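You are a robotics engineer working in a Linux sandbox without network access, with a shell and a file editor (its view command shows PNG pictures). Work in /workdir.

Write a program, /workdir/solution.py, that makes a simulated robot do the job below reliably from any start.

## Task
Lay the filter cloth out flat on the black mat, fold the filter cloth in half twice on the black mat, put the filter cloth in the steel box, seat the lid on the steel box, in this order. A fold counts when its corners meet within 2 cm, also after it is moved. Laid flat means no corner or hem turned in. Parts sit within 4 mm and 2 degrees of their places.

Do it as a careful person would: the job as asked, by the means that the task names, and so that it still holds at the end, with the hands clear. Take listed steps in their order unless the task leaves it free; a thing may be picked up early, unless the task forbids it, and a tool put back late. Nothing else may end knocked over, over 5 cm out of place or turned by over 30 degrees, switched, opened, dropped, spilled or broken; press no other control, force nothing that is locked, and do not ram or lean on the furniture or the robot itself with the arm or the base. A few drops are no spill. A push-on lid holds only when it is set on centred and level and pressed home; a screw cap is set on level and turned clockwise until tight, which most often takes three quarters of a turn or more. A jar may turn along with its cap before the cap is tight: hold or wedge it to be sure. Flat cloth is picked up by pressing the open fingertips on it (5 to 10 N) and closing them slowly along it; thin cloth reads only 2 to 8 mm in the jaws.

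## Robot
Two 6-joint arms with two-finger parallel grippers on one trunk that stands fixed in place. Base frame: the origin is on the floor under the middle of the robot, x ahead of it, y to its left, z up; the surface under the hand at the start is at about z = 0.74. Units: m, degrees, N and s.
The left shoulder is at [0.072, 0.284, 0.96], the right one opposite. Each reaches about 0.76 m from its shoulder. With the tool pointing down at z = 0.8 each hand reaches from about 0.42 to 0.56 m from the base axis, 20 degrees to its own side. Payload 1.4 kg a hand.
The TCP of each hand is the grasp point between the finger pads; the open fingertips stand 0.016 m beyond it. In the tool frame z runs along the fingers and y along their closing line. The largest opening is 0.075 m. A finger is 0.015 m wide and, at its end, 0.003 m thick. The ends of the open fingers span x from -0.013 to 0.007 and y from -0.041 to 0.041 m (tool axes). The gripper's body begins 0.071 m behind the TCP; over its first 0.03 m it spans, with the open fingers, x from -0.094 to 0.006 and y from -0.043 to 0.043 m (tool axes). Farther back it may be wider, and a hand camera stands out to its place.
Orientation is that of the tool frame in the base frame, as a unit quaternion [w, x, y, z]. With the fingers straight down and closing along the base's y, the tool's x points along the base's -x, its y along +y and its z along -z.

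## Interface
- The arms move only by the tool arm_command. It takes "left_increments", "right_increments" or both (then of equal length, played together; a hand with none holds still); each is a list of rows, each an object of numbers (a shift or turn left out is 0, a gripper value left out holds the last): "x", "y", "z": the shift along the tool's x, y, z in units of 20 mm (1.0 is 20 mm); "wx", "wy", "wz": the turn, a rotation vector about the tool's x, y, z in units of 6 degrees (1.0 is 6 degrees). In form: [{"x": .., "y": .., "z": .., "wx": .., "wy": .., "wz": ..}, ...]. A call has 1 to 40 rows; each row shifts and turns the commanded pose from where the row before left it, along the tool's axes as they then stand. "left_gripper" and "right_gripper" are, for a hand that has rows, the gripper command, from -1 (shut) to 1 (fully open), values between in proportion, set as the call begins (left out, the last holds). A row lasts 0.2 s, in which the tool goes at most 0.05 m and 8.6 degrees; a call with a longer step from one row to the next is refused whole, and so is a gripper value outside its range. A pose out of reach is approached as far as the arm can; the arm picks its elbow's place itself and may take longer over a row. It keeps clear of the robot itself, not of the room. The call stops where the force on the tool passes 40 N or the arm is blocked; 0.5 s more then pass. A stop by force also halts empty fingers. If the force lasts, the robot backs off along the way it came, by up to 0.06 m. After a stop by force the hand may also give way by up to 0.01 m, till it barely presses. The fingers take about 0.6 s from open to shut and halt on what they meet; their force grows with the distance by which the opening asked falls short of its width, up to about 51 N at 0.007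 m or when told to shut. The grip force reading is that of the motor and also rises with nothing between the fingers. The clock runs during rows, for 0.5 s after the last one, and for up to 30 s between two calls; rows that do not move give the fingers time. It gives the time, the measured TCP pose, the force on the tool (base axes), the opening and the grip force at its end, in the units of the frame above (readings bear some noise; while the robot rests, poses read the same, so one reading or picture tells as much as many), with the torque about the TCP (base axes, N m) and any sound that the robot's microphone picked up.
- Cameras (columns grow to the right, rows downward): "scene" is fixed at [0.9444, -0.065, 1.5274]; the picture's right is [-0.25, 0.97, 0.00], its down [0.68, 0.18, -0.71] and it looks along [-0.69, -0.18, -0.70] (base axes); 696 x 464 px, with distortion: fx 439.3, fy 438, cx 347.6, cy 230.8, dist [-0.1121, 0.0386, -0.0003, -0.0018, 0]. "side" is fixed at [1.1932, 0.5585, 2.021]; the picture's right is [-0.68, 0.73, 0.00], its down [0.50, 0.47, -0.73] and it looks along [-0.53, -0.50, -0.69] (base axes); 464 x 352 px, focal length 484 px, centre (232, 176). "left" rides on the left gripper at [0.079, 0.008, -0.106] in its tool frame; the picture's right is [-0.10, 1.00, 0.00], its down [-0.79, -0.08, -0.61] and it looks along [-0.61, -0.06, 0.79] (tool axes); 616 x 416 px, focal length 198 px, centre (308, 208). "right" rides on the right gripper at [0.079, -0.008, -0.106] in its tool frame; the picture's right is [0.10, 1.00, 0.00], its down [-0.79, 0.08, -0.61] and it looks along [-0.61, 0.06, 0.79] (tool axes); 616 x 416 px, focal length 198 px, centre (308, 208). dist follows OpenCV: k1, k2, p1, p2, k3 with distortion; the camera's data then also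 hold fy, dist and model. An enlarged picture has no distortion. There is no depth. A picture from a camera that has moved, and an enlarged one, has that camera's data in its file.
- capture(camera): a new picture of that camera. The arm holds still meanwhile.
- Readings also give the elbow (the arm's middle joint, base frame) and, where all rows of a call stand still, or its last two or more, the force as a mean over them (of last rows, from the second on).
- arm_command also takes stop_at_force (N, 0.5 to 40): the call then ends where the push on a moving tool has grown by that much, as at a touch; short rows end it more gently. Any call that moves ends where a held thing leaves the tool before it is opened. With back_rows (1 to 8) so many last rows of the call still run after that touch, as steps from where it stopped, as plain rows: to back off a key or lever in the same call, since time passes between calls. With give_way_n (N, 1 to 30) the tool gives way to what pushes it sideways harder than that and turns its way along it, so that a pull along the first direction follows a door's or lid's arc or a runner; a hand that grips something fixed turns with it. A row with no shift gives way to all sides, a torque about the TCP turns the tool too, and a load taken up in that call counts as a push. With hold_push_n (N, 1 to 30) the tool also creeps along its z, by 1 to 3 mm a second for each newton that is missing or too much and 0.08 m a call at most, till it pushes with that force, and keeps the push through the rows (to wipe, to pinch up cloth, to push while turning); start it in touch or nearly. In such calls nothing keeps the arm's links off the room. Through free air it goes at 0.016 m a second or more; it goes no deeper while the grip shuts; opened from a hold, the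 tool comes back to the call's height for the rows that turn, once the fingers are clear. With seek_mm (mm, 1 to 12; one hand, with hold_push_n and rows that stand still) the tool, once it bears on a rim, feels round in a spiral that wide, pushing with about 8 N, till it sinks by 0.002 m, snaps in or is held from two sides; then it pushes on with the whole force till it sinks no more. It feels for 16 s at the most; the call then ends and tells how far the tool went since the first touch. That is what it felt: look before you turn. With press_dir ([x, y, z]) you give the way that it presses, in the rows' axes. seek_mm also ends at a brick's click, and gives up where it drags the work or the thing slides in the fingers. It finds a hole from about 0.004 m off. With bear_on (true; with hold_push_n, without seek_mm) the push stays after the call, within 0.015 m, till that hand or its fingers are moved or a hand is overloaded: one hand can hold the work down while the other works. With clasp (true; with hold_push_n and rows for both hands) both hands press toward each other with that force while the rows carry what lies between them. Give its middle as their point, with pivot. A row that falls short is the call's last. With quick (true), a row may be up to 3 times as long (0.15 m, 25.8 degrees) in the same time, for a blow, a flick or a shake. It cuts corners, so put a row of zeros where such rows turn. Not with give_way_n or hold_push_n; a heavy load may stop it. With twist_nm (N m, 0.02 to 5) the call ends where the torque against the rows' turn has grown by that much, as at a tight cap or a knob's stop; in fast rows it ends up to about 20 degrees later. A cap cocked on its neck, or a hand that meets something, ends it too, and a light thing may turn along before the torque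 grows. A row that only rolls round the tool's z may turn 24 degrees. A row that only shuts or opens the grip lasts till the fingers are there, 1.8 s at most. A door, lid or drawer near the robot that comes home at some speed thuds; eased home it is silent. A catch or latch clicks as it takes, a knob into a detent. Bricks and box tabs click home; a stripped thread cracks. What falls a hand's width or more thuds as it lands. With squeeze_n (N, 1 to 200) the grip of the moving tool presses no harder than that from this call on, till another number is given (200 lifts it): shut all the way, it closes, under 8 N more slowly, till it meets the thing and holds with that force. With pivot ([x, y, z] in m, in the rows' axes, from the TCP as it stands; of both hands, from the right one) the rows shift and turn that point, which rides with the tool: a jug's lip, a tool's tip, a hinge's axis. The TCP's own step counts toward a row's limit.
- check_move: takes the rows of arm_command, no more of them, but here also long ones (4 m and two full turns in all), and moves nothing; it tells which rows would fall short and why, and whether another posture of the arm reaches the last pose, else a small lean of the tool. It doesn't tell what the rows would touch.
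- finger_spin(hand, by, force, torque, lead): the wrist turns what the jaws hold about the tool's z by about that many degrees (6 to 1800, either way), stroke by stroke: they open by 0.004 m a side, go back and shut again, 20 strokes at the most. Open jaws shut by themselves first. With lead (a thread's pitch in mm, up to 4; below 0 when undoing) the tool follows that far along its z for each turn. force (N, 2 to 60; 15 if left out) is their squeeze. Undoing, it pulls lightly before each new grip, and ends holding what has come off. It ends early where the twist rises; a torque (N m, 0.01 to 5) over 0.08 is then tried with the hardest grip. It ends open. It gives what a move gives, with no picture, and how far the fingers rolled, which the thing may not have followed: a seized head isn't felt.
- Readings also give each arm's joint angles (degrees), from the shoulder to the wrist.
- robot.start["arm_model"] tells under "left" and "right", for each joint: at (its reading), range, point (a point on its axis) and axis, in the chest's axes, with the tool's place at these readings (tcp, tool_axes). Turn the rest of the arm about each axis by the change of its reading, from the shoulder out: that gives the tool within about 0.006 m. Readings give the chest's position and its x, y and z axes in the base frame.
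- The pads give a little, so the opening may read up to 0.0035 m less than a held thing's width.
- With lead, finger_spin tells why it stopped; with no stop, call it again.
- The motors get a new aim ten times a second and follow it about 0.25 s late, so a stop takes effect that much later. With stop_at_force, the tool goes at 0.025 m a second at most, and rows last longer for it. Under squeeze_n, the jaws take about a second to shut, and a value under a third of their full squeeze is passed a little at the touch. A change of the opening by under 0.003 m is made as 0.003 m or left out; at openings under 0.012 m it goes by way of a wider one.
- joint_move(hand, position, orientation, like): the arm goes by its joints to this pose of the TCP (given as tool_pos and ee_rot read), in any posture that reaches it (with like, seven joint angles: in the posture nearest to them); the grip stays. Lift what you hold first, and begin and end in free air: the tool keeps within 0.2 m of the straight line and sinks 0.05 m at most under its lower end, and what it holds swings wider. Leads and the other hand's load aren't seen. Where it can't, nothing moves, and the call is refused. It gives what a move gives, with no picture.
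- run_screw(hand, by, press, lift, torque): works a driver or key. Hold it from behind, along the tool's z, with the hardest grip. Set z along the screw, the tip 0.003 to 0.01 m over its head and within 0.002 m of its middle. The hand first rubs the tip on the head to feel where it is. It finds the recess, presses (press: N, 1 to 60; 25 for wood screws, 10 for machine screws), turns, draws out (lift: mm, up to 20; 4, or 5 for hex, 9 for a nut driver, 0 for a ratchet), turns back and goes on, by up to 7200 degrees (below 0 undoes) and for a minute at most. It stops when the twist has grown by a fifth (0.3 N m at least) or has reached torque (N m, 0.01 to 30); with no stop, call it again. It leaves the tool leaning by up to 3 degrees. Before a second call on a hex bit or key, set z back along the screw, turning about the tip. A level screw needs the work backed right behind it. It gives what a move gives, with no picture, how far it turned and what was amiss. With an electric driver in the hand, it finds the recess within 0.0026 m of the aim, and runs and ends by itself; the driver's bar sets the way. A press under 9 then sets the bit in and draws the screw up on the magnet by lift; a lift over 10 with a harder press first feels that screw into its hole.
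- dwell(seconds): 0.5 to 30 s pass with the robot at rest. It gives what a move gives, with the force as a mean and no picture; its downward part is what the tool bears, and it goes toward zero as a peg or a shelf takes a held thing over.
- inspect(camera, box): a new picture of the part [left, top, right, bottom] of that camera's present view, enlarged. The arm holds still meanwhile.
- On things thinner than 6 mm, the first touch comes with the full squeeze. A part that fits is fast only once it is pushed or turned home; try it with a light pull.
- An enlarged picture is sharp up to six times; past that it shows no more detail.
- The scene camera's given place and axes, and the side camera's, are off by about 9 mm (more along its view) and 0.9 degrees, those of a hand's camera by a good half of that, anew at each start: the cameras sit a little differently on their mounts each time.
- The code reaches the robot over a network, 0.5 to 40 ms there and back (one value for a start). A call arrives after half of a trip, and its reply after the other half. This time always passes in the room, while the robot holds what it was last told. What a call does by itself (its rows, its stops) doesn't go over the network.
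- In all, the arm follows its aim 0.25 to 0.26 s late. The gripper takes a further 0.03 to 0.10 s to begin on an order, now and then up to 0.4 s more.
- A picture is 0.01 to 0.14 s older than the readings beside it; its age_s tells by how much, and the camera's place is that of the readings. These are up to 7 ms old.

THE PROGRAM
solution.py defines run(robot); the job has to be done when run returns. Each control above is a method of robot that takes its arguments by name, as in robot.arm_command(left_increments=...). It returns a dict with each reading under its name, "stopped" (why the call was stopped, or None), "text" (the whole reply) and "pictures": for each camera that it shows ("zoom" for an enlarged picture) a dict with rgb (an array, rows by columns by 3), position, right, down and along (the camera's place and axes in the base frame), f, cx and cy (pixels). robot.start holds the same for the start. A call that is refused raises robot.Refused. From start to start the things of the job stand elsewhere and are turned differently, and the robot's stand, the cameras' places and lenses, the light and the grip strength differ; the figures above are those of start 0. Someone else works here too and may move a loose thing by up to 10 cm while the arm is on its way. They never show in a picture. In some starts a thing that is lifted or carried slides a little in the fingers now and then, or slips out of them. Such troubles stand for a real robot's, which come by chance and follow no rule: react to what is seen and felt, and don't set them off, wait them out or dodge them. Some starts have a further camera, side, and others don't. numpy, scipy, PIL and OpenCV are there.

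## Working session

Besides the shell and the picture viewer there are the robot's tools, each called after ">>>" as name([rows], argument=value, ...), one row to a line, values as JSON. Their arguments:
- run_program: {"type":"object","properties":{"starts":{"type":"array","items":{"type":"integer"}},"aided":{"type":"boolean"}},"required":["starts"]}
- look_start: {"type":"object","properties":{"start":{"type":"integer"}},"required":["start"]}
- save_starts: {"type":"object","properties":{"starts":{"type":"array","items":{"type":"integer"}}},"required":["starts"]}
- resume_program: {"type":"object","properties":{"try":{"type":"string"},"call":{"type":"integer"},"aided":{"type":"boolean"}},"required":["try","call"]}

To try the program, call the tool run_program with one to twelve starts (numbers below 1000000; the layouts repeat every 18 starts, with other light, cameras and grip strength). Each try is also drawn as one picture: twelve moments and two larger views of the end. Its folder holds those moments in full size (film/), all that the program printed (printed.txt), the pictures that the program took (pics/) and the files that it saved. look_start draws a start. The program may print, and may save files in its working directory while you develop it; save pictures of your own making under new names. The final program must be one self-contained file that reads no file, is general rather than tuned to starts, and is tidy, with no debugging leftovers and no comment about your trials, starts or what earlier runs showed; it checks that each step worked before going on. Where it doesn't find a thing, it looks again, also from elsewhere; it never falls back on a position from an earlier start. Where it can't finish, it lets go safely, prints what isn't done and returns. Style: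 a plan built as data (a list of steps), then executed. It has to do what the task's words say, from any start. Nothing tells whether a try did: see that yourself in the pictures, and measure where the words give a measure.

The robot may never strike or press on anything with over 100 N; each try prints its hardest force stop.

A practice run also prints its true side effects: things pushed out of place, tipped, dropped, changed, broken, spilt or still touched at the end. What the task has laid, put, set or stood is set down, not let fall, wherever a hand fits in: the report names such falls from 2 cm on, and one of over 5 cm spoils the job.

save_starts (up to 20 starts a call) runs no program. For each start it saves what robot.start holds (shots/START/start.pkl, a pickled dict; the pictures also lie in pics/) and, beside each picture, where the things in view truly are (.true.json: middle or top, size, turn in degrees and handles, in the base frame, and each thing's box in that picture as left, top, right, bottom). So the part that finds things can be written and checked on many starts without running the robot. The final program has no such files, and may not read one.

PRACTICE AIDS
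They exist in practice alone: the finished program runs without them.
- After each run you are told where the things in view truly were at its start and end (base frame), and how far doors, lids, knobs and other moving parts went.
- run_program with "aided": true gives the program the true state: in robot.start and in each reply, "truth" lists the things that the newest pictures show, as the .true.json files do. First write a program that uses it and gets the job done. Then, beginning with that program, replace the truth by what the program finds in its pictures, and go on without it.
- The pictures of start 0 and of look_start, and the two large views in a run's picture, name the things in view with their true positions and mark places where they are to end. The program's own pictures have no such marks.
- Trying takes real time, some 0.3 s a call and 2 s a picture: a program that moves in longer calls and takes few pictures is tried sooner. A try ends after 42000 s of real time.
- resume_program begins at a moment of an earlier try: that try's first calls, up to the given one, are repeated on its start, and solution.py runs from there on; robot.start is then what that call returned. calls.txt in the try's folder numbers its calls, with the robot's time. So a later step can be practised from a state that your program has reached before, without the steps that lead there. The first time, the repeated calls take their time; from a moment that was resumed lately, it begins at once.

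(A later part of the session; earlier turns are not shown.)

```bash
cd /workdir && cat src/h_cloth_steps.py src/i_box.py src/y_job.py src/e_setup.py
```

```text
# ---------------------------------------------------------------- spreading

LAYING = ((0.3, 0.295, 85, -35), (0.2, 0.19, 70, -5), (0.11, 0.09, 45, 20), (0.05, 0.035, 20, 40), (0, 0.014, 0, 50))


class Site:
    """Where the cloth is to lie: its middle, and the way that leads from its near hem to its far one."""

    def __init__(self, middle, ahead):
        self.middle, self.ahead, self.left = np.array(middle), direction(ahead), left_of(direction(ahead))

    def xy(self, ahead, left=0.0):
        return self.middle + ahead * self.ahead + left * self.left


def choose_site(rig):
    near = max(-0.2, rig.left.foot[0] / 2 + rig.right.foot[0] / 2 + 0.245)
    return Site((near + CLOTH_SIDE / 2, 0.025), 0.0)


class Hold:
    """A corner in the jaws, and how the hand must turn to lay the cloth ahead of it on the site."""

    def __init__(self, scoop, toward, site):
        self.scoop, self.hand, self.hem = scoop, scoop.hand, scoop.hem(toward)
        self.yaw = heading(toward) - self.hem + wrap(heading(-side_of(self.hand) * site.left) - heading(toward))
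        self.flips = direction(heading(scoop.bisector) + self.yaw) @ site.ahead < 0

    def joints(self, tip, share, steep, bend, guess):
        """For the cloth turned so far to the site, falling away ahead so steeply and bent so at the fingertips."""
        over, bend = (np.pi - steep, -bend) if self.flips else (steep, bend)
        yaw = share * self.yaw
        return self.hand.reach(tip, self.scoop.carrying(self.hem, yaw, over, bend), guess,
                               np.r_[direction(self.hem + yaw), 0])

    def strain(self, site):
        """How far the wrist would fall short of keeping the hem untwisted."""
        lying = self.scoop.facing + self.yaw - self.flips * side_of(self.hand) * np.pi / 2
        hanging = lying + side_of(self.hand) * np.pi / 4
        rolls = [facing - self.hand.outward(site.xy(ahead, side_of(self.hand) * 0.14))
                 for facing, ahead in ((hanging, 0.2), (lying, -0.15))]
        return sum((max(abs(roll) - rad(112), 0) / rad(60)) ** 2 for roll in rolls)


def best_pair(rig, site, corners, limit):
    """The cheapest scoops of two corners, by the left hand and the right, that keep the arms apart."""
    choices = [[(s.cost + min(Hold(s, other.xy - corner.xy, site).strain(site), 2.5), s)
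                for s in scoop_options(hand, corner)]
               for hand, corner, other in zip(rig.hands, corners, corners[::-1])]
    pairs = sorted(((a + b, s, t) for a, s in choices[0] for b, t in choices[1]), key=lambda pair: pair[0])
    return next(((cost, [s, t]) for cost, s, t in pairs if cost < limit and gap_between(s.balls, t.balls) > 0.03),
                (np.inf, None))


def shunning(corner, shunned):
    return sum(cost for xy, cost in shunned if norm(corner.xy - xy) < 0.03)


def choose_hem(rig, site, outline, shunned):
    """Scoops for the two pointed places of the outline that most likely span a whole hem."""
    def corner_cost(corner):
        return min(corner.doubt, 12) / 4 + min(corner.blunt / 0.012, 1) + shunning(corner, shunned)

    pairs = [(corner_cost(a) + corner_cost(b) + abs(norm(a.xy - b.xy) - CLOTH_SIDE + 0.01) / 0.04
              + min(outline.bulge(a.xy, b.xy) / 0.03, 2), a, b)
             for a, b in permutations(outline.corners, 2)
             if norm(a.xy - b.xy) > 0.18 and unit(a.xy - b.xy) @ site.left > -0.35]
    best = (np.inf, None)
    for cost, *corners in sorted(pairs, key=lambda pair: pair[0]):
        extra, scoops = best_pair(rig, site, corners, 2 * (best[0] - cost)) if cost < best[0] else (0, None)
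        if scoops:
            best = (cost + extra / 2, scoops)
    note('hem cost', float(best[0]))
    return best[1]


def choose_corner(rig, outline, shunned):
    """A scoop, by the left hand if it can, of the place of the outline that is most likely a corner."""
    options = [(min(corner.doubt, 30) / 3 + scoop.cost + 4 * (hand is rig.right) + 2 * shunning(corner, shunned), scoop)
               for corner in outline.corners for hand in rig.hands for scoop in scoop_options(hand, corner)[:1]]
    return [min(options, key=lambda option: option[0])[1]] if options else None


def trail_out(rig, site, hand):
    """Hang the cloth by one corner and trail it over the mat, which brings its other corners out."""
    side = side_of(hand)
    start, end = site.xy(0.14, 0.02 - 0.17 * side), site.xy(-0.11, 0.03 + 0.16 * side)
    facing = hand.outward(site.middle)
    rise = [upright(hand, at((hand.tip[:2] + start) / 2, 0.28)), upright(hand, at(start, 0.46), facing)]
    fall = [upright(hand, at(start + share * (end - start), height), facing)
            for share, height in ((0.14, 0.39), (0.8, 0.09), (1, 0.012))]
    if rig.line({hand: rise}, speed=0.25) and rig.line({hand: fall}, speed=0.18):
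        let_go(rig, [hand], 0.03)


def hang_and_lay(rig, site, scoops):
    """Lift the cloth by two places, draw it taut, and lay it out by drawing it toward the robot."""
    left, right = rig.hands
    holds = [Hold(s, t.xy - s.xy, site) for s, t in (scoops, scoops[::-1])]
    middle, across = (left.tip + right.tip)[:2] / 2, (left.tip - right.tip)[:2]
    swing, span = wrap(heading(site.left) - heading(across)), norm(across)
    front = 0.01 - CLOTH_SIDE / 2
    top = site.xy(front + 0.34)

    def lead(stops, **options):
        routes = {hand: [hand.q] for hand in rig.hands}
        for xy, width, height, share, steep, bend in stops:
            way = direction(heading(across) + share * swing)
            for hold in holds:
                tip = at(xy + side_of(hold.hand) * width / 2 * way, height)
                routes[hold.hand].append(hold.joints(tip, share, steep(hold), bend(hold), routes[hold.hand][-1]))
        if not rig.line({hand: route[1:] for hand, route in routes.items()}, **options):
            raise Failed('a corner was lost on the way')

    def rising(share):
        return (lambda hold: np.pi / 2 * (2 - share if hold.flips else share),
                lambda hold: (1 - share) * np.pi / 2 * (-1 if hold.flips else 1) - share * rad(45))

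    def fixed(steep, bend):
        return lambda hold: rad(steep), lambda hold: rad(bend)

    lead([(middle + share ** 2 * (top - middle), max(0.96 * span, share * 0.2), 0.02 + 0.32 * share ** 0.7, share,
           *rising(share ** 0.6)) for share in (0.1, 0.25, 0.5, 0.75, 1)], speed=0.22)
    for _ in range(8):
        span = norm(left.tip - right.tip)
        lead([(top, span + 0.03, 0.34, 1, *rising(1))], speed=0.05)
        if norm(left.tip - right.tip) < span + 0.018:
            break
    span = norm(left.tip - right.tip)
    note('taut', float(span), 'flips', [h.flips for h in holds], [round(np.degrees(h.yaw)) for h in holds])
    aside = np.array([max(-0.13 - site.xy(front)[0], 0.02), 0.035]) * (span > CLOTH_SIDE + 0.035)
    lead([(site.xy(front + ahead) + aside * (1 - ahead / 0.3), span + 0.008, height, 1, *fixed(steep, bend))
          for ahead, height, steep, bend in LAYING], speed=0.16)
    stage('laid', scoops)


def flaw(outline, site):
    """How far the outline is from the whole square lying on the mat; under 1, no corner or hem is turned in."""
    quad = outline.quad(site.ahead)
    if quad is None:
        return np.inf
    sides = [(a.xy, b.xy) for a, b in zip(quad, quad[1:] + quad[:1])]
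    note('quad', 'sides', np.array([norm(a - b) for a, b in sides]), 'bulge', np.array([outline.bulge(a, b, 0.03) for a, b in sides]), 'blunt', np.array([c.blunt for c in quad]), 'angle', [round(np.degrees(c.angle)) for c in quad])
    return max([(1 - outline.area / CLOTH_SIDE ** 2) / 0.04]
               + [max(c.blunt / 0.009, (np.abs(c.xy) - MAT_HALF).max() / 0.008) for c in quad]
               + [max((CLOTH_SIDE - norm(a - b)) / 0.016, outline.bulge(a, b, 0.03) / 0.012) for a, b in sides])


def lies_flat(job):
    return flaw(job.cloth, job.site) < min(0.8 + 0.1 * job.tries[spread_cloth], 1.5)


def spread_cloth(job):
    """One round of spreading: lay the cloth out by a hem or, where none shows, trail it out by a corner."""
    rig, site, outline = job.rig, job.site, job.cloth
    if not len(outline.points):
        raise Failed('the cloth is not in view')
    heap = outline.area < 0.035 and np.ptp(outline.points, axis=0).max() < 0.27 or outline.middle[1] > 0.2
    stuck = job.lays >= 3 and outline.area < 0.9 * CLOTH_SIDE ** 2
    scoops = (not heap and not stuck and choose_hem(rig, site, outline, job.shunned)
              or choose_corner(rig, outline, job.shunned))
    if not scoops or job.misses >= 3:
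        hand, job.shunned, job.lays, job.misses = pinch_anywhere(rig, outline), [], 0, 0
        return hand and trail_out(rig, site, hand)
    made = take(rig, scoops, 0.035)
    if not made:
        job.shunned, job.misses = job.shunned + [(scoop.xy, 3.0) for scoop in scoops], job.misses + 1
    elif len(made) == 2:
        job.shunned, job.lays, job.misses = [], job.lays + 1, 0
        hang_and_lay(rig, site, made)
        job.shunned = [(hand.tip[:2], 1.0) for hand in rig.hands]
        let_go(rig, rig.hands)
    else:
        trail_out(rig, site, made[0].hand)
        job.shunned, job.lays, job.misses = [], 0, 0


# ---------------------------------------------------------------- folding

End = namedtuple('End', 'xy inward')
TRAILING = ((0.215, 0.178, 0), (0.165, 0.15, 5), (0.11, 0.105, 20), (0.06, 0.055, 35), (0.025, 0.025, 45), (0, 0.012, 50))


def line_ends(job, along, layers):
    """The two ends of the printed line that halves the cloth and runs about that way, the one behind first."""
    middle, _, angle = cv2.minAreaRect(np.float32(job.cloth.points))
    along = direction(heading(along) + wrap(rad(angle) - heading(along), np.pi / 2))
    half = np.ptp(job.cloth.points @ along) / 2
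    places = [printed_line(job.views, middle - half * way, way, (0.02, 0.06), (2 * layers - 1) * LAYER, 0.025)
              for way in (along, -along)]
    if any(xy is None for xy in places):
        raise Failed('the line to fold on does not show')
    along = unit(places[1] - places[0])
    return [End(job.cloth.crossing(xy, along), way) for xy, way in zip(places, (along, -along))]


class Line:
    """The cloth's fold line, drawn taut between two hands."""

    def __init__(self, grips):
        self.grips = grips
        self.middle, across = (grips[0].pinch + grips[1].pinch) / 2, grips[0].pinch - grips[1].pinch
        self.span, self.heading = norm(across), heading(across)

    def routes(self, stops, way):
        """Joint angles for stops (middle, height, share of the turn, trailing angle) that leave the line square to way."""
        turned = wrap(heading(way) + np.pi / 2 - self.heading, np.pi)
        routes = {grip.hand: [grip.q] for grip in self.grips}
        for xy, height, share, trailing in stops:
            along = direction(self.heading + share * turned)
            for grip, side in zip(self.grips, (1, -1)):
                axes = tipped(way, rad(trailing)) @ about_z(share * turned) @ grip.leaning(1)
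                tip = at(xy + side * self.span / 2 * along, height)
                routes[grip.hand].append(grip.hand.reach(tip, axes, routes[grip.hand][-1]))
        return {hand: route[1:] for hand, route in routes.items()}

    def lead(self, rig, stops, way, speed):
        if not rig.line(self.routes(stops, way), speed) or min(grip.hand.width for grip in self.grips) < HOLDING:
            raise Failed('the cloth was lost on the way')

    def hang(self, rig, xy, height, way):
        """Lift the line until both halves hang from it, bring it over this place and draw it taut."""
        self.lead(rig, [(self.middle + share * (xy - self.middle), rise * height, share, 0)
                        for share, rise in ((0, 0.4), (0.1, 0.8), (0.4, 1), (1, 1))], way, 0.16)
        self.span += 0.02
        self.lead(rig, [(xy, height, 1, 0)], way, 0.05)
        note('  span', np.array([self.span - 0.02, norm(self.grips[0].hand.tip - self.grips[1].hand.tip)]))
        self.span = norm(self.grips[0].hand.tip - self.grips[1].hand.tip) + 0.004
        stage('hanging', self.grips, 0.17)

    def trail(self, rig, end, way, path):
        """Draw the hanging cloth that way and down, until it lies behind the line."""
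        self.lead(rig, [(end - back * way, height, 1, trailing) for back, height, trailing in path], way, 0.12)
        stage('laid', self.grips, 0.17)

    def fold(self, rig, middle, way):
        end = middle + CLOTH_SIDE / 4 * way
        self.hang(rig, end - TRAILING[0][0] * way, TRAILING[0][1], way)
        self.trail(rig, end, way, TRAILING[1:])


def take_line(rig, ends, layers, kind, swing=0, facing=0.0):
    """Take the line by these ends, with the left hand and the right."""
    plans = [(s.cost + t.cost + max(0.03 - gap_between(s.balls, t.balls), 0) / 0.005
              + wrap(s.facing - facing) ** 2 + wrap(t.facing - facing) ** 2, s, t)
             for s in scoop_options(rig.left, ends[0], layers, (0,), (swing,), kind)
             for t in scoop_options(rig.right, ends[1], layers, (0,), (swing,), kind)]
    grips = plans and take(rig, list(min(plans, key=lambda plan: plan[0])[1:]), 0.015)
    if not grips:
        raise Failed('the cloth cannot be taken')
    return Line(grips)


def fold_once(job):
    rig, site = job.rig, job.site
    ends = line_ends(job, -site.left, 1)
    if VARIANT['first'] == 'pinch':
        line = take_line(rig, ends, 1, LinePinch, 90, -np.pi / 2)
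    else:
        line = take_line(rig, ends, 1, LineScoop)
    line.fold(rig, np.maximum(site.xy(-0.02, 0.01), -0.025), direction(rad(-115)))
    let_go(rig, rig.hands)


def fold_again(job):
    rig, site = job.rig, job.site
    job.line = line = take_line(rig, line_ends(job, direction(rad(-110)), 2), 2, LineScoop)
    line.fold(rig, site.xy(-0.02, -0.04), -site.ahead)
    job.held = {hand: hand.q.copy() for hand in rig.hands}
    if VARIANT['regrip']:
        let_go(rig, rig.hands)


def has_shape(outline, short, long):
    """Whether the outline fills a rectangle with these sides; a flap that is off makes it wider or leaves it gaps."""
    if not len(outline.points):
        return False
    sides = sorted(cv2.minAreaRect(np.float32(outline.points))[1])
    note('shape', np.array(sides), 'fill', outline.area / (short * long))
    return sides[0] < short + VARIANT['wide'] and sides[1] < long + VARIANT['long'] and outline.area > VARIANT['fill'] * short * long


def folded_once(job):
    return has_shape(job.cloth, CLOTH_SIDE / 2, CLOTH_SIDE) and job.cloth.quad(job.site.ahead) is not None


def folded_twice(job):
    return has_shape(job.cloth, CLOTH_SIDE / 2, CLOTH_SIDE / 2)


# ---------------------------------------------------------------- into the box

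BOX_TRAILING = ((0.145, 0.172, 0), (0.115, 0.15, 5), (0.065, 0.112, 15), (0.02, 0.065, 25), (0.003, 0.03, 25), (0, 0.018, 20))


def box_cloth(job):
    """Take the folded cloth by the ends of its fold, and trail it into the box."""
    rig, box, line = job.rig, job.box, job.line
    way = direction(np.pi + box.yaw)
    if VARIANT['regrip'] == 1:
        poses = {hand: hand.pose(q) for hand, q in job.held.items()}
        rig.travel({hand: hand.reach(tip - 0.05 * axes[:, 2] + 0.02 * UP, axes, job.held[hand]) for hand, (tip, axes) in poses.items()}, openings=dict.fromkeys(rig.hands, 0.03))
        rig.line({hand: [hand.reach(tip - back * axes[:, 2] - 0.004 * UP, axes, job.held[hand]) for back in (0.02, -0.003)] for hand, (tip, axes) in poses.items()}, speed=0.06)
        rig.settle(rig.hands)
        stage('regrip', line.grips)
        rig.grip(dict.fromkeys(rig.hands, 0.0), rows=7, squeeze_n=30)
        stage('held', line.grips)
    elif VARIANT['regrip'] == 2:
        points = job.cloth.points
        back = np.percentile(points @ way, 90) - 0.009
        middle = job.cloth.middle + (back - job.cloth.middle @ way) * way
        ends = [End(job.cloth.crossing(middle - 0.08 * inward, inward), inward) for inward in (left_of(way), -left_of(way))]
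        line = take_line(rig, ends, 4, Scoop)
    if VARIANT['regrip'] < 2:
        line.middle = (rig.left.tip + rig.right.tip)[:2] / 2
        line.span -= 0.004
    end = box.middle + 0.075 * way
    line.hang(rig, end - BOX_TRAILING[0][0] * way, 0.235, way)
    line.trail(rig, end, way, BOX_TRAILING)
    let_go(rig, rig.hands, 0.016)
    rig.line({hand: [upright(hand, np.r_[hand.tip[:2], MAT_Z + 0.13])] for hand in rig.hands})


def boxed(job):
    """Whether the cloth shows in the box's opening, and nowhere outside it."""
    grid = Grid(job.box.middle - 0.2, job.box.middle + 0.2, 0.002)
    beyond = job.box.outside(grid.xy)
    shown = [grid.draw(view, cloth_pixels(view) & ~view.hidden, MAT_Z + BOX_RIM) > 0.5 for view in job.views]
    inside, outside = ([(cloth & part).sum() * grid.step ** 2 for cloth in shown] for part in (beyond < 0, beyond > 0.005))
    note('boxed', np.array(inside) * 10, np.array(outside) * 10)
    return max(inside) > 0.008 and sorted(outside)[-2] < 0.0004


# ---------------------------------------------------------------- the job

TIME_LIMIT = 1800
MAT_FOCUS, STEEL_FOCUS = np.array([-0.02, 0.04]), np.array([0.05, -0.3])
VANTAGES = np.array([[0.0, -0.12], [0.05, -0.3], [0.2, -0.2], [-0.1, -0.35]])


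class Job:
    """The robot, and the things as they were last seen."""

    def __init__(self, rig):
        self.rig, self.site, self.tries = rig, choose_site(rig), Counter()
        self.cloth = self.box = self.lid = self.carried = self.line = None
        self.views, self.shunned, self.lays, self.misses = [], [], 0, 0

    def track(self, views):
        """Follow the lid and the box in these views, search for them where they have moved, and keep clear of them."""
        lid, box = self.lid, self.box
        self.lid = lid = lid and lid.half and fit_lid(views, lid) or find_lid(views) or lid
        if lid and lid.height < BOX_RIM:
            self.box = box = box and fit_box(hide(views, lid), box) or find_box(views, lid) or box
        if lid and box:
            self.rig.obstacles.update(box=Square(box.middle, box.yaw, BOX_HALF + 0.0015, BOX_RIM),
                                      lid=Square(lid.middle, lid.yaw, LID_HALF, lid.height),
                                      knob=Square(lid.middle, 0.0, KNOB_RADIUS, lid.height + KNOB_TOP))
            stage_things(self)

    def look(self, focus):
        """Stand back, and see the things with all cameras, closely round the focus."""
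        rig = self.rig
        rig.travel({hand: watch_pose(hand, focus) for hand in rig.hands})
        hands = [rig.look(hand.name) for hand in rig.hands]
        steel = rig.fixed_views([at(STEEL_FOCUS)], 0.28)
        self.views = hands + (steel if focus is STEEL_FOCUS else rig.fixed_views([at(focus)], 0.25))
        self.cloth = cloth_outline(self.views)
        stage(f'area {self.cloth.area:.4f}')
        self.track(steel + hands)


def steel_found(job):
    return job.box is not None and job.lid is not None


def find_steel(job):
    """Look closely for the box and the lid, each time from elsewhere."""
    rig, place = job.rig, VANTAGES[job.tries[find_steel] % len(VANTAGES)]
    rig.travel({hand: watch_pose(hand, place) for hand in rig.hands})
    job.track(rig.close_views(rig.hands, [at(STEEL_FOCUS)], 0.28))


Step = namedtuple('Step', 'name act check focus tries fall_back')
PLAN = (
    Step('find the box and the lid', find_steel, steel_found, np.array([-0.06, 0.2]), 5, 0),
    Step('make room for the cloth', park_lid, lid_aside, np.array([-0.06, 0.2]), 4, 0),
    Step('lay the cloth out flat', spread_cloth, lies_flat, MAT_FOCUS, 30, 0),
    Step('fold the cloth in half', fold_once, folded_once, MAT_FOCUS, 8, 1),
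    Step('fold the cloth in half again', fold_again, folded_twice, MAT_FOCUS, 6, 2),
    Step('put the cloth in the box', box_cloth, boxed, STEEL_FOCUS, 5, 3),
    Step('seat the lid on the box', seat_lid, seated, STEEL_FOCUS, 8, 0),
)


def free_hands(job):
    """Set down whatever the hands still hold."""
    rig, carried, job.carried = job.rig, job.carried, None
    if carried and carried.hand.opening == 0 and carried.held():
        with suppress(Failed):
            carried.set_down(rig, parking_place(job))
    if carried and carried.hand.opening == 0:
        leave_knob(rig)
    put_down(rig)


def execute(job, plan):
    """Try each step until its check holds, going back where earlier work has come undone; the steps left."""
    done = 0
    while done < len(plan):
        step = plan[done]
        if step.check(job):
            done += 1
        elif step.fall_back and not plan[done - 1].check(job):
            done -= step.fall_back
        elif job.tries[step.act] >= step.tries or job.rig.time > TIME_LIMIT:
            break
        else:
            job.tries[step.act] += 1
            note('####', step.name, job.tries[step.act])
            try:
                step.act(job)
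            except (Failed, job.rig.robot.Refused) as trouble:
                print(f'{step.name}: {trouble}')
            free_hands(job)
            job.look(step.focus)
    return plan[done:]


# ---------------------------------------------------------------- getting ready

def start_survey(robot):
    """Find the mat and fit the fixed cameras to it."""
    pictures = dict(robot.start['pictures'])
    fixed = [name for name in ('scene', 'side') if name in pictures]
    for camera in fixed * 3:
        view = View(camera, pictures[camera])
        mat = find_mat(view)
        if mat is not None:
            break
        pictures[camera] = robot.capture(camera=camera)['pictures'][camera]
    else:
        raise Failed('the mat is not in view')
    survey = Survey(robot.start, *mat)
    survey.white[camera] = view.white
    for camera in fixed:
        view = survey.view(camera, pictures[camera])
        measure_white(view)
        survey.register(view)
        measure_white(view)
        survey.white[camera] = view.white
        survey.fixed[camera] = pictures[camera]
    return survey


def survey_poses(hand):
    """Poses high over the table from which the hand's camera sees the sides of the mat."""
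    middle = hand.outward((0, 0))
    inward = -1 if hand.name == 'left' else 1
    poses = []
    for swing, reach, height, tilt, roll in ((-18, 0.33, 0.27, 8, 25), (-12, 0.42, 0.20, 12, -20),
                                             (-25, 0.47, 0.16, 20, 60), (-22, 0.40, 0.25, 42, 0)):
        way = middle + inward * rad(swing)
        poses.append(hand.reach(at(hand.foot[:2] + reach * direction(way), height),
                                grip_axes(way + inward * rad(roll), rad(tilt), way)))
    return poses


def learn_arms(rig):
    """Show each hand's camera the mat from several poses."""
    views = {hand: [] for hand in rig.hands}
    for poses in zip(*[survey_poses(hand) for hand in rig.hands]):
        rig.swing(dict(zip(rig.hands, poses)))
        for hand in rig.hands:
            view = rig.look(hand.name)
            if view.registered and measure_white(view):
                rig.survey.white[hand.name] = view.white
            views[hand].append(view)
    for hand in rig.hands:
        rig.survey.register_fingers(hand.name, views[hand])
```

```bash
cd /workdir && ls runs | tr '\n' ' ' && ls dev | tr '\n' ' ' && cat dev/src_corner_folds/h_cloth_steps.py | sed -n '/folding/,$p'
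```

```text
002_start3 003_start14 003_start3 003_start7 004_start3 004_start5 005_start15 005_start16 005_start2 005_start5 005_start6 005_start8 006_start1 006_start10 006_start17 006_start3 006_start5 006_start7 007_start5 007_start7 008_start1 008_start11 008_start12 008_start13 008_start16 008_start17 008_start2 008_start3 008_start4 008_start6 008_start8 008_start9 009_start17 010_start1 010_start10 010_start12 010_start13 010_start14 010_start17 010_start2 010_start4 010_start5 010_start7 010_start8 010_start9 011_start0 011_start1 011_start11 011_start12 011_start3 011_start4 011_start8 011_start9 012_start1 012_start10 012_start12 012_start13 012_start14 012_start17 012_start2 012_start4 012_start5 012_start7 012_start8 012_start9 013_start17 014_start17 015_start17 016_start17 017_start0 017_start1 017_start11 017_start12 017_start14 017_start16 017_start2 017_start3 017_start4 017_start6 017_start8 017_start9 018_start1 018_start10 018_start12 018_start13 018_start14 018_start17 018_start2 018_start3 018_start4 018_start5 018_start7 018_start8 019_start6 020_start1 020_start10 020_start12 020_start13 020_start14 020_start17 020_start2 020_start3 020_start4 020_start5 020_start7 020_start8 021_start1 021_start10 021_start12 021_start13 021_start14 021_start15 021_start17 021_start2 021_start4 021_start5 021_start7 021_start8 022_start1 023_start2 024_start1 024_start10 024_start12 024_start13 024_start14 024_start15 024_start17 024_start2 024_start4 024_start5 024_start7 024_start8 an1.py an10.py an11.py an12.py an13.py an14.py an15.py an16.py an17.py an18.py an19.py an2.py an20.py an21.py an22.py an23.py an24.py an25.py an26.py an27.py an28.py an29.py an3.py an30.py an31.py an32.py an33.py an34.py an35.py an36.py an37.py an38.py an4.py an5.py an6.py an7.py an8.py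 an9.py base0.py build.py caldata.pkl calres.pkl cond.py dry.py dry15.py ed.py fake.py harness.py k1.py k2.py k3.py k4.py k5.py k6.py k7.py kin.py last.sh lay.py limits.pkl load.py m_scene0.png m_scene1.png m_scene2.png mean_left.png mean_right.png mont.py pl.py pl2.py q1.py q2.py q3.py q4.py q5.py q6.py sh.py sh2.py src_corner_folds t.png t1.png t2.png tile.py tk.py tk2.py vis0.py x1.py x10.py x11.py x12.py x13.py x14.py x15.py x2.py x3.py x4.py x5.py x6.py x7.py x8.py x9.py xl.py xp.py # ---------------------------------------------------------------- folding

FOLD_ARC = ((0.03, 0.07), (0.11, 0.2), (0.3, 0.32), (0.5, 0.36), (0.68, 0.3), (0.83, 0.17), (0.95, 0.05), (1, 0))


def fold_route(scoop, other, goal, arc=FOLD_ARC):
    """Joint angles that carry a scooped corner over onto the goal, how badly the arm manages that,
    and the way that the corner then points."""
    hand, hem = scoop.hand, scoop.hem(other.xy - scoop.xy)
    along, depth = direction(hem), SCOOP_DEPTH[scoop.layers]
    pointing = scoop.bisector - 2 * (scoop.bisector @ along) * along
    start, end = scoop.xy + depth * scoop.bisector, goal - depth * pointing
    route, strain = [scoop.q], 0.0
    for share, rise in arc:
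        tip = at(start + share * (end - start), (2 * scoop.layers + 3) * LAYER + rise * norm(end - start))
        over = np.pi - 2 * np.arctan2(rise, share)
        axes = scoop.carrying(hem, 0, over, np.pi / 2 - over * 140 / 180)
        route.append(hand.reach(tip, axes, route[-1], np.r_[along, 0]))
        place, actual = hand.pose(route[-1])
        strain = max(strain, norm(place - tip) / 0.002 + norm((axes.T - actual.T) @ np.r_[along, 0]) / 0.3)
    return route[1:], strain + norm(turn_vector(axes.T @ actual)) / rad(50), pointing


def plan_fold(rig, corners, goals, layers):
    """The cost and the scoops, by the left hand and the right, that best carry the corners onto the goals."""
    choices = []
    for hand, corner, other, goal in zip(rig.hands, corners, corners[::-1], goals):
        choices.append([])
        tilts = (0,) if layers == 1 else (24, 36) if corner.xy[0] < other.xy[0] else (0, 12)
        for scoop in scoop_options(hand, corner, layers, tilts, (0, 15, -15))[:4]:
            route, strain, _ = fold_route(scoop, other, goal, FOLD_ARC[1::2])
            stops = np.array([scoop.pose(HOVER), scoop.q] + route)
            between = interp1d(range(len(stops)), stops, axis=0)(np.linspace(0, len(stops) - 1, 2 * len(stops) - 1))
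            choices[-1].append((scoop.cost + strain, scoop, [hand.balls(q) for q in between]))
    plans = [(a + b + max(0.035 - min(map(gap_between, left_balls, right_balls)), 0) / 0.005, [s, t])
             for a, s, left_balls in choices[0] for b, t, right_balls in choices[1]]
    return min(plans, key=lambda plan: plan[0], default=(np.inf, None))


def fold(rig, ways, layers, within):
    """Take two corners and lay them over onto their goals, in the easiest of these ways; those goals."""
    plans = [plan_fold(rig, corners, goals, layers) + (goals,) for corners, goals in ways]
    note('fold plan', *[float(plan[0]) for plan in plans])
    _, scoops, goals = min(plans, key=lambda plan: plan[0])
    scoops = scoops and take(rig, scoops, within)
    if not scoops:
        raise Failed('the corners cannot be taken')
    routes = {s.hand: fold_route(s, t, goal) for s, t, goal in zip(scoops, scoops[::-1], goals)}
    if not rig.line({hand: route for hand, (route, _, _) in routes.items()}, speed=0.11):
        raise Failed('a corner was lost on the way')
    rig.settle(rig.hands, 0.0025)
    note('folded', *[hand.tip - hand.pose(r[0][-1])[0] for hand, r in routes.items()], 'goals', *goals, 'tips', *[h.tip[:2] for h in rig.hands], 'lean', *[np.round([h.pose()[1][:2, 2] @ r[2], h.pose()[1][2, 2]], 2).tolist() for h, r in routes.items()])
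    stage('down', scoops, 0.08)
    wipe_off(rig, {hand: pointing for hand, (_, _, pointing) in routes.items()})
    return goals


def corners_of(job):
    quad = job.cloth.quad(job.site.ahead)
    if quad is None:
        raise Failed('the cloth shows no four corners')
    return quad


def fold_far_to_near(job):
    near_left, far_left, far_right, near_right = corners_of(job)
    fold(job.rig, [((far_left, far_right), (near_left.xy, near_right.xy))], 1,
         0.01 + 0.006 * job.tries[fold_far_to_near])


def fold_sideways(job):
    near_left, far_left, far_right, near_right = corners_of(job)
    goals = fold(job.rig, [((far_left, near_left), (far_right.xy, near_right.xy)),
                           ((near_right, far_right), (near_left.xy, far_left.xy))], 2,
                 0.01 + 0.006 * job.tries[fold_sideways])
    job.open_corner = min(goals, key=lambda xy: xy @ job.site.ahead) - np.mean(goals, 0) / 2 - job.cloth.middle / 2


def has_shape(outline, short, long):
    """Whether the outline fills a rectangle with these sides; a flap that is off makes it wider or leaves it gaps."""
    if not len(outline.points):
        return False
    sides = sorted(cv2.minAreaRect(np.float32(outline.points))[1])
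    note('shape', np.array(sides), 'fill', outline.area / (short * long))
    return sides[0] < short + VARIANT['wide'] and sides[1] < long + VARIANT['long'] and outline.area > VARIANT['fill'] * short * long


def folded_once(job):
    return has_shape(job.cloth, CLOTH_SIDE / 2, CLOTH_SIDE) and job.cloth.quad(job.site.ahead) is not None


def folded_twice(job):
    return job.open_corner is not None and has_shape(job.cloth, CLOTH_SIDE / 2, CLOTH_SIDE / 2)
```

```bash
cd /workdir && cat dev/xl.py dev/harness.py dev/x13.py dev/cond.py dev/build.py
```

```text
LIDS=np.array([[0.263, -0.644], [0.659, -0.388], [0.683, -0.403], [0.705, -0.352], [0.706, -0.343], [0.647, -0.348], [0.618, -0.231], [0.623, -0.29], [0.678, -0.251], [0.73, -0.211], [0.639, -0.254], [0.581, -0.254], [0.667, -0.355], [0.643, -0.302], [0.608, -0.395], [0.644, -0.39], [0.686, -0.363], [0.642, -0.254]])
def layout(spy):
    t=spy.thing('steel lid'); return int(norm(LIDS-t['centre'][:2],axis=1).argmin())
def last_truth(spy,name):
    return next((t for e in spy.log[::-1] for t in e['reply'].get('truth') or [] if t['name']==name),None) or next(t for t in spy.start['truth'] if t['name']==name)
def true_square(spy,name,half=.103,height=.048):
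    t=last_truth(spy,name); return Square(to_mat(spy,t['centre']),rad(t['yaw']-spy.mat['yaw']),half,height)
VARIANT=dict(wide=.03,long=.035,fill=.8,first='pinch',regrip=1)
def fresh_truth(name):
    spy=SPY[0]
    for cam in (None,'scene','left','right'):
        if cam: spy.capture(camera=cam)
        for e in spy.log[::-1]:
            if e['name'] not in('capture','inspect'): break
            t=next((t for t in e['reply'].get('truth') or [] if t['name']==name),None)
            if t: return t
    return last_truth(spy,name)
def dq(s,T): return 'None' if s is None else f'{((s.middle-T.middle)*1e3).round(1)} {np.degrees(wrap(s.yaw-T.yaw,np.pi/2)):.1f}d z{(s.height-T.height)*1e3:.1f} sl{np.degrees(s.slope).round(1)}'
def true_lid():
    spy=SPY[0]; t=fresh_truth('steel lid'); s=Square(to_mat(spy,t['centre']),rad(t['yaw']-spy.mat['yaw']),.105,t['centre'][2]-.801+.0515); s.t=t; return s
def stage_lid(tag,a,b=None,aim=None):
    spy=SPY[0]
    if not spy.truth: return note('  ',tag,a.middle,None if b is None else dq(b,a))
    T=true_lid(); B=true_square(spy,'steel box'); B.height=.0515
    note('  ',tag,'| true-box',dq(T,B).split(' sl')[0],'tilt',T.t['tilt'],'| thought',dq(a,T),*(['| aim',aim-B.middle,'box',B.middle] if aim is not None else ['| seen',dq(b,T)]))
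def stage_box(tag,b):
    if SPY[0].truth: note('  ',tag,dq(b,true_square(SPY[0],'steel box')))
    else: note('  ',tag,b and b.middle)
def stage_things(job):
    spy=SPY[0]
    if not spy.truth: return note('   things',job.lid.middle,job.lid.height,job.box.middle)
    L=true_lid(); B=true_square(spy,'steel box')
    if max(norm(job.lid.middle-L.middle),norm(job.box.middle-B.middle),abs(job.lid.height-L.height))>.003 or not job.lid.half: note('   THINGS lid',dq(job.lid,L),job.lid.half,'box',dq(job.box,B))
def print(*a): note('PRINT',*a)


# ================= dev harness
import pickle, time, base64, zlib, builtins
np.set_printoptions(precision=3, suppress=True, linewidth=200)
def pack(sv):
    d = dict(sv.__dict__); d['fixed'] = {k: {**v, 'rgb': v['rgb'].shape} for k, v in d['fixed'].items()}
    return pickle.dumps(d)
def unpack(b):
    sv = Survey.__new__(Survey); sv.__dict__.update(pickle.loads(b))
    sv.fixed = {k: {**v, 'rgb': np.zeros(v['rgb'], np.uint8)} for k, v in sv.fixed.items()}
    return sv
class Spy:
    def __init__(s, robot, n=0):
        s.robot, s.start, s.Refused, s.n, s.log, s.rig, s.extra, s.truth, s.t = robot, robot.start, robot.Refused, n, [], None, None, robot.start.get('truth'), 0
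        s.states = {}
    def __getattr__(s, name):
        f = getattr(s.robot, name)
        def g(**k):
            if s.rig is not None:
                s.states[s.n] = dict(survey=pack(s.rig.survey), hands=[dict(aim=s.aims[i], goal=h.goal, load=s.loads[i], opening=h.opening) for i, h in enumerate(s.rig.hands)])
            r = f(**k); s.n += 1; s.t = r.get('time_s', s.t)
            if s.rig is not None: s.aims = [h.aim.copy() for h in s.rig.hands]; s.loads = [h.load.copy() for h in s.rig.hands]
            if r.get('truth'): s.truth = r['truth']
            s.log.append(dict(n=s.n, name=name, args=k, reply=dict(r), x=None if s.rig is None else s.rig.survey.x.copy(), aims=getattr(s, 'aims', None)))
            if name == 'arm_command':
                odd = [l for l in r['text'].split('\n') if not l.startswith(('left_', 'right_', 'chest', 'time_s', 'truth', 'stops so far')) and 'joints allow' not in l]
                if odd: note('!!', ' '.join(odd)[:130])
            return r
        return g
    def attach(s, rig):
        s.rig = rig; s.aims = [h.aim.copy() for h in rig.hands]; s.loads = [h.load.copy() for h in rig.hands]
    def thing(s, name):
        return next((t for t in s.truth if t['name'] == name), None)
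    def save(s):
        if s.rig is not None:
            s.states[s.n] = dict(survey=pack(s.rig.survey), hands=[dict(aim=h.aim, goal=h.goal, load=h.load, opening=h.opening) for h in s.rig.hands])
        for e in s.log:
            for p in e['reply'].get('pictures', {}).values():
                if not isinstance(p['rgb'], bytes): p['rgb'] = cv2.imencode('.jpg', p['rgb'][:, :, ::-1], [cv2.IMWRITE_JPEG_QUALITY, 97, cv2.IMWRITE_JPEG_SAMPLING_FACTOR, cv2.IMWRITE_JPEG_SAMPLING_FACTOR_444])[1].tobytes()
        pickle.dump(dict(log=s.log, states=s.states, start=s.start, extra=dict(mat=s.mat, more=s.extra)), open('log.pkl', 'wb'))
def dev_rig(robot):
    if RESUME is None:
        spy = Spy(robot); survey = start_survey(spy); rig = Rig(spy, survey); spy.attach(rig)
        spy.mat = spy.thing('black mat') if spy.truth else None
        return spy, rig, False
    R = pickle.loads(zlib.decompress(base64.b64decode(RESUME)))
    def off(r): return abs(r[2]['time_s'] - robot.start.get('time_s', r[2]['time_s'])) + norm(np.subtract(r[2]['right_tool_pos'], robot.start.get('right_tool_pos', r[2]['right_tool_pos'])))
    n, st, start = min(R, key=off)
    spy = Spy(robot, n); survey = unpack(st['survey'])
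    spy.start = {**start, **{k: v for k, v in robot.start.items()}, 'truth': start['truth']}; spy.mat = start.get('mat'); spy.truth = start['truth']
    rig = Rig(spy, survey)
    for h, d in zip(rig.hands, st['hands']): h.__dict__.update(d)
    spy.attach(rig)
    return spy, rig, True
def to_mat(spy, p):
    m = spy.mat; p = np.array(p, float)
    return (p - [m['top'][0], m['top'][1], 0]) @ about_z(rad(m['yaw'] + 90))
SPY = []
def note(*a):
    with open('notes.txt', 'a') as f: builtins.print(f'[{SPY[0].n} {SPY[0].t:.0f}s]' if SPY else '', *[(x * 1e3).round().astype(int).tolist() if isinstance(x, np.ndarray) else f'{x:.3f}' if isinstance(x, float) else x for x in a], file=f)
def say(spy, *a): note(*a)
def stage(tag, scoops=None, margin=None):
    spy = SPY[0]; rig = spy.rig; n0 = spy.n
    if scoops:
        if margin: rig.fixed_views([s.hand.tip for s in scoops], margin)
        elif spy.truth: [spy.inspect(camera=s.hand.name,box=[238,140,378,234]) for s in scoops]
    T = next((t for e in spy.log[::-1][:(spy.n - n0 if scoops else 7)] for t in e['reply'].get('truth') or [] if t['name'] == 'filter cloth'), None)
    if T is None: return note('==', tag, *[f'w{s.hand.width * 1e4:.0f}' for s in scoops or []])
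    C = to_mat(spy, T['own_corners'])
    if not scoops: return note('==', tag, 'open', T['lies_open'], 'top', T['top_z'], C - [0, 0, MAT_Z], 'D', np.sort([norm(C[i] - C[j]) for i in range(4) for j in range(i)]))
    if margin:
        a, b = [s.hand.tip for s in scoops]; u = unit(np.r_[(a - b)[:2], 0]); F = np.array([np.cross(u, UP), u, UP]).T; m = (a + b) / 2
        L = (C - [m[0], m[1], MAT_Z]) @ F
        return note('  ', tag, 'tips z', np.array([a[2], b[2]]) - MAT_Z, 'span', norm(a - b), 'w', [round(s.hand.width * 1e4) for s in scoops], 'corners(fwd,left,z)', L[np.lexsort((L[:, 0], L[:, 1] < 0))], 'D', np.sort([norm(C[i] - C[j]) for i in range(4) for j in range(i)]))
    out = []
    for s in scoops:
        t, A = s.hand.pose(); k = np.argsort(norm(C - t, axis=1))[:s.layers]
        out += [f'{s.hand.name[0]} w{s.hand.width * 1e4:.0f} z{(t[2] - MAT_Z) * 1e3:.0f} pinch {(s.pinch - s.xy) @ s.inward * 1e3:.0f} tool', (C[k] - t) @ A]
    note('  ', tag, *out)
def run(robot):
    spy, rig, resumed = dev_rig(robot); SPY[:] = [spy]
    try: experiment(spy, rig, resumed)
    except Exception:
        import traceback; note(traceback.format_exc())
    spy.save()
def flat_truth(job):
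    t=fresh_truth('filter cloth'); C=to_mat(SPY[0],t['own_corners']); D=np.sort([norm(C[i]-C[j]) for i in range(4) for j in range(i)])
    note('flaw',float(flaw(job.cloth,job.site)))
    return t['lies_open']>=.97 and D[0]>.3 and job.cloth.quad(job.site.ahead) is not None
def attempt(job,name,act,focus,look=True):
    note('####',name,1); ok=True
    try: act(job)
    except (Failed,job.rig.robot.Refused) as e: print(f'{name}: {e}'); ok=False
    if look or not ok: free_hands(job); job.look(focus)
    return ok
def experiment(spy,rig,resumed):
    global TIME_LIMIT
    TIME_LIMIT=215
    n=layout(spy); k=[1,2,4,5,7,8,10,12,13,14,15,17,3,6,9,11,16,0].index(n)
    VARIANT.update(first=('scoop','pinch')[k%2],regrip=(1,1,0,2,1,0)[k//2%6]); note(n,VARIANT)
    learn_arms(rig); job=Job(rig)
    if execute(job,PLAN[:2]+(PLAN[2]._replace(check=flat_truth),)): return
    if not attempt(job,'fold the cloth in half',fold_once,MAT_FOCUS): return
    note('folded_once',folded_once(job))
    if not attempt(job,'fold the cloth in half again',fold_again,MAT_FOCUS,VARIANT['regrip']): return
    if VARIANT['regrip']: note('folded_twice',folded_twice(job))
    attempt(job,'put the cloth in the box',box_cloth,STEEL_FOCUS); note('boxed',boxed(job))
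import sys,re
for run in sys.argv[1:]:
    out=[]; 
    for l in open(f'/workdir/runs/{run}/notes.txt'):
        m=re.match(r'\[(\d+) (\d+)s\] (.*)',l)
        if not m: out.append(l.rstrip()[:100]); continue
        n,t,s=m.groups()
        if s.startswith('####'):
            w=s.split(); tag={'lay':'S','find':'F','make':'P','put':'BOX','seat':'LID'}.get(w[1],'F2' if 'again' in s else 'F1'); cur=f'{tag}@{n}'; out.append(cur)
        elif s.startswith('== area'):
            o=re.search(r'open ([\d.]+)',s); D=re.search(r'D (\[.*\])',s)
            if o:
                D=eval(D.group(1)); out[-1]+=f'={float(o.group(1))*100:.0f}'+(f'{D[:2]}' if out[-1].startswith('F1') else f'{D}' if out[-1].startswith(('F2','BOX')) else '')
        elif s.startswith('PRINT'): out[-1]+='<'+s.split(': ')[-1][:28]+'>'
        elif 'aim failed' in s: out[-1]+='(aim)'
        elif s.startswith('!!') and 'out of reach' not in s: out[-1]+='{'+s[3:50]+'}'
        elif s.startswith('taut'): out[-1]+='h'
        elif s.strip().startswith('held'): out[-1]+='.'
    print(run[3:],' '.join(out).replace(', ',','))
# build.py exp.py [run_dir call]...  -> dev solution ; build.py final -> final solution
import sys,glob,pickle,base64,zlib
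src=''.join(open(f).read() for f in sorted(glob.glob('/workdir/src/[a-y]_*.py')))
if sys.argv[1]=='final':
    out=''.join(l for l in (src+open('/workdir/src/z_run.py').read()).splitlines(True) if not l.lstrip().startswith(('note(','stage(','stage_')))
else:
    res=None
    if len(sys.argv)>2:
        R=[]
        for run,n in zip(sys.argv[2::2],map(int,sys.argv[3::2])):
            D=pickle.load(open(f'/workdir/runs/{run}/log.pkl','rb'))
            st={k:v for k,v in D['start'].items() if k not in('pictures','text')}; T={t['name']:t for t in st.get('truth') or []}
            for e in D['log']:
                if e['n']<=n: st.update({k:v for k,v in e['reply'].items() if k not in('pictures','text')}); T.update({t['name']:t for t in e['reply'].get('truth') or []})
            st['truth']=list(T.values())
            if 'mat' not in st: st['mat']=next((t for t in D['start'].get('truth',[]) if t['name']=='black mat'),None)
            R.append((n,D['states'][n],st))
        res=base64.b64encode(zlib.compress(pickle.dumps(R))).decode()
    out=src+open('/workdir/dev/harness.py').read()+f'RESUME={res!r}\n'+open('/workdir/dev/xl.py').read()+open(sys.argv[1]).read()
compile(out,'s','exec');open('/workdir/solution.py','w').write(out)
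```

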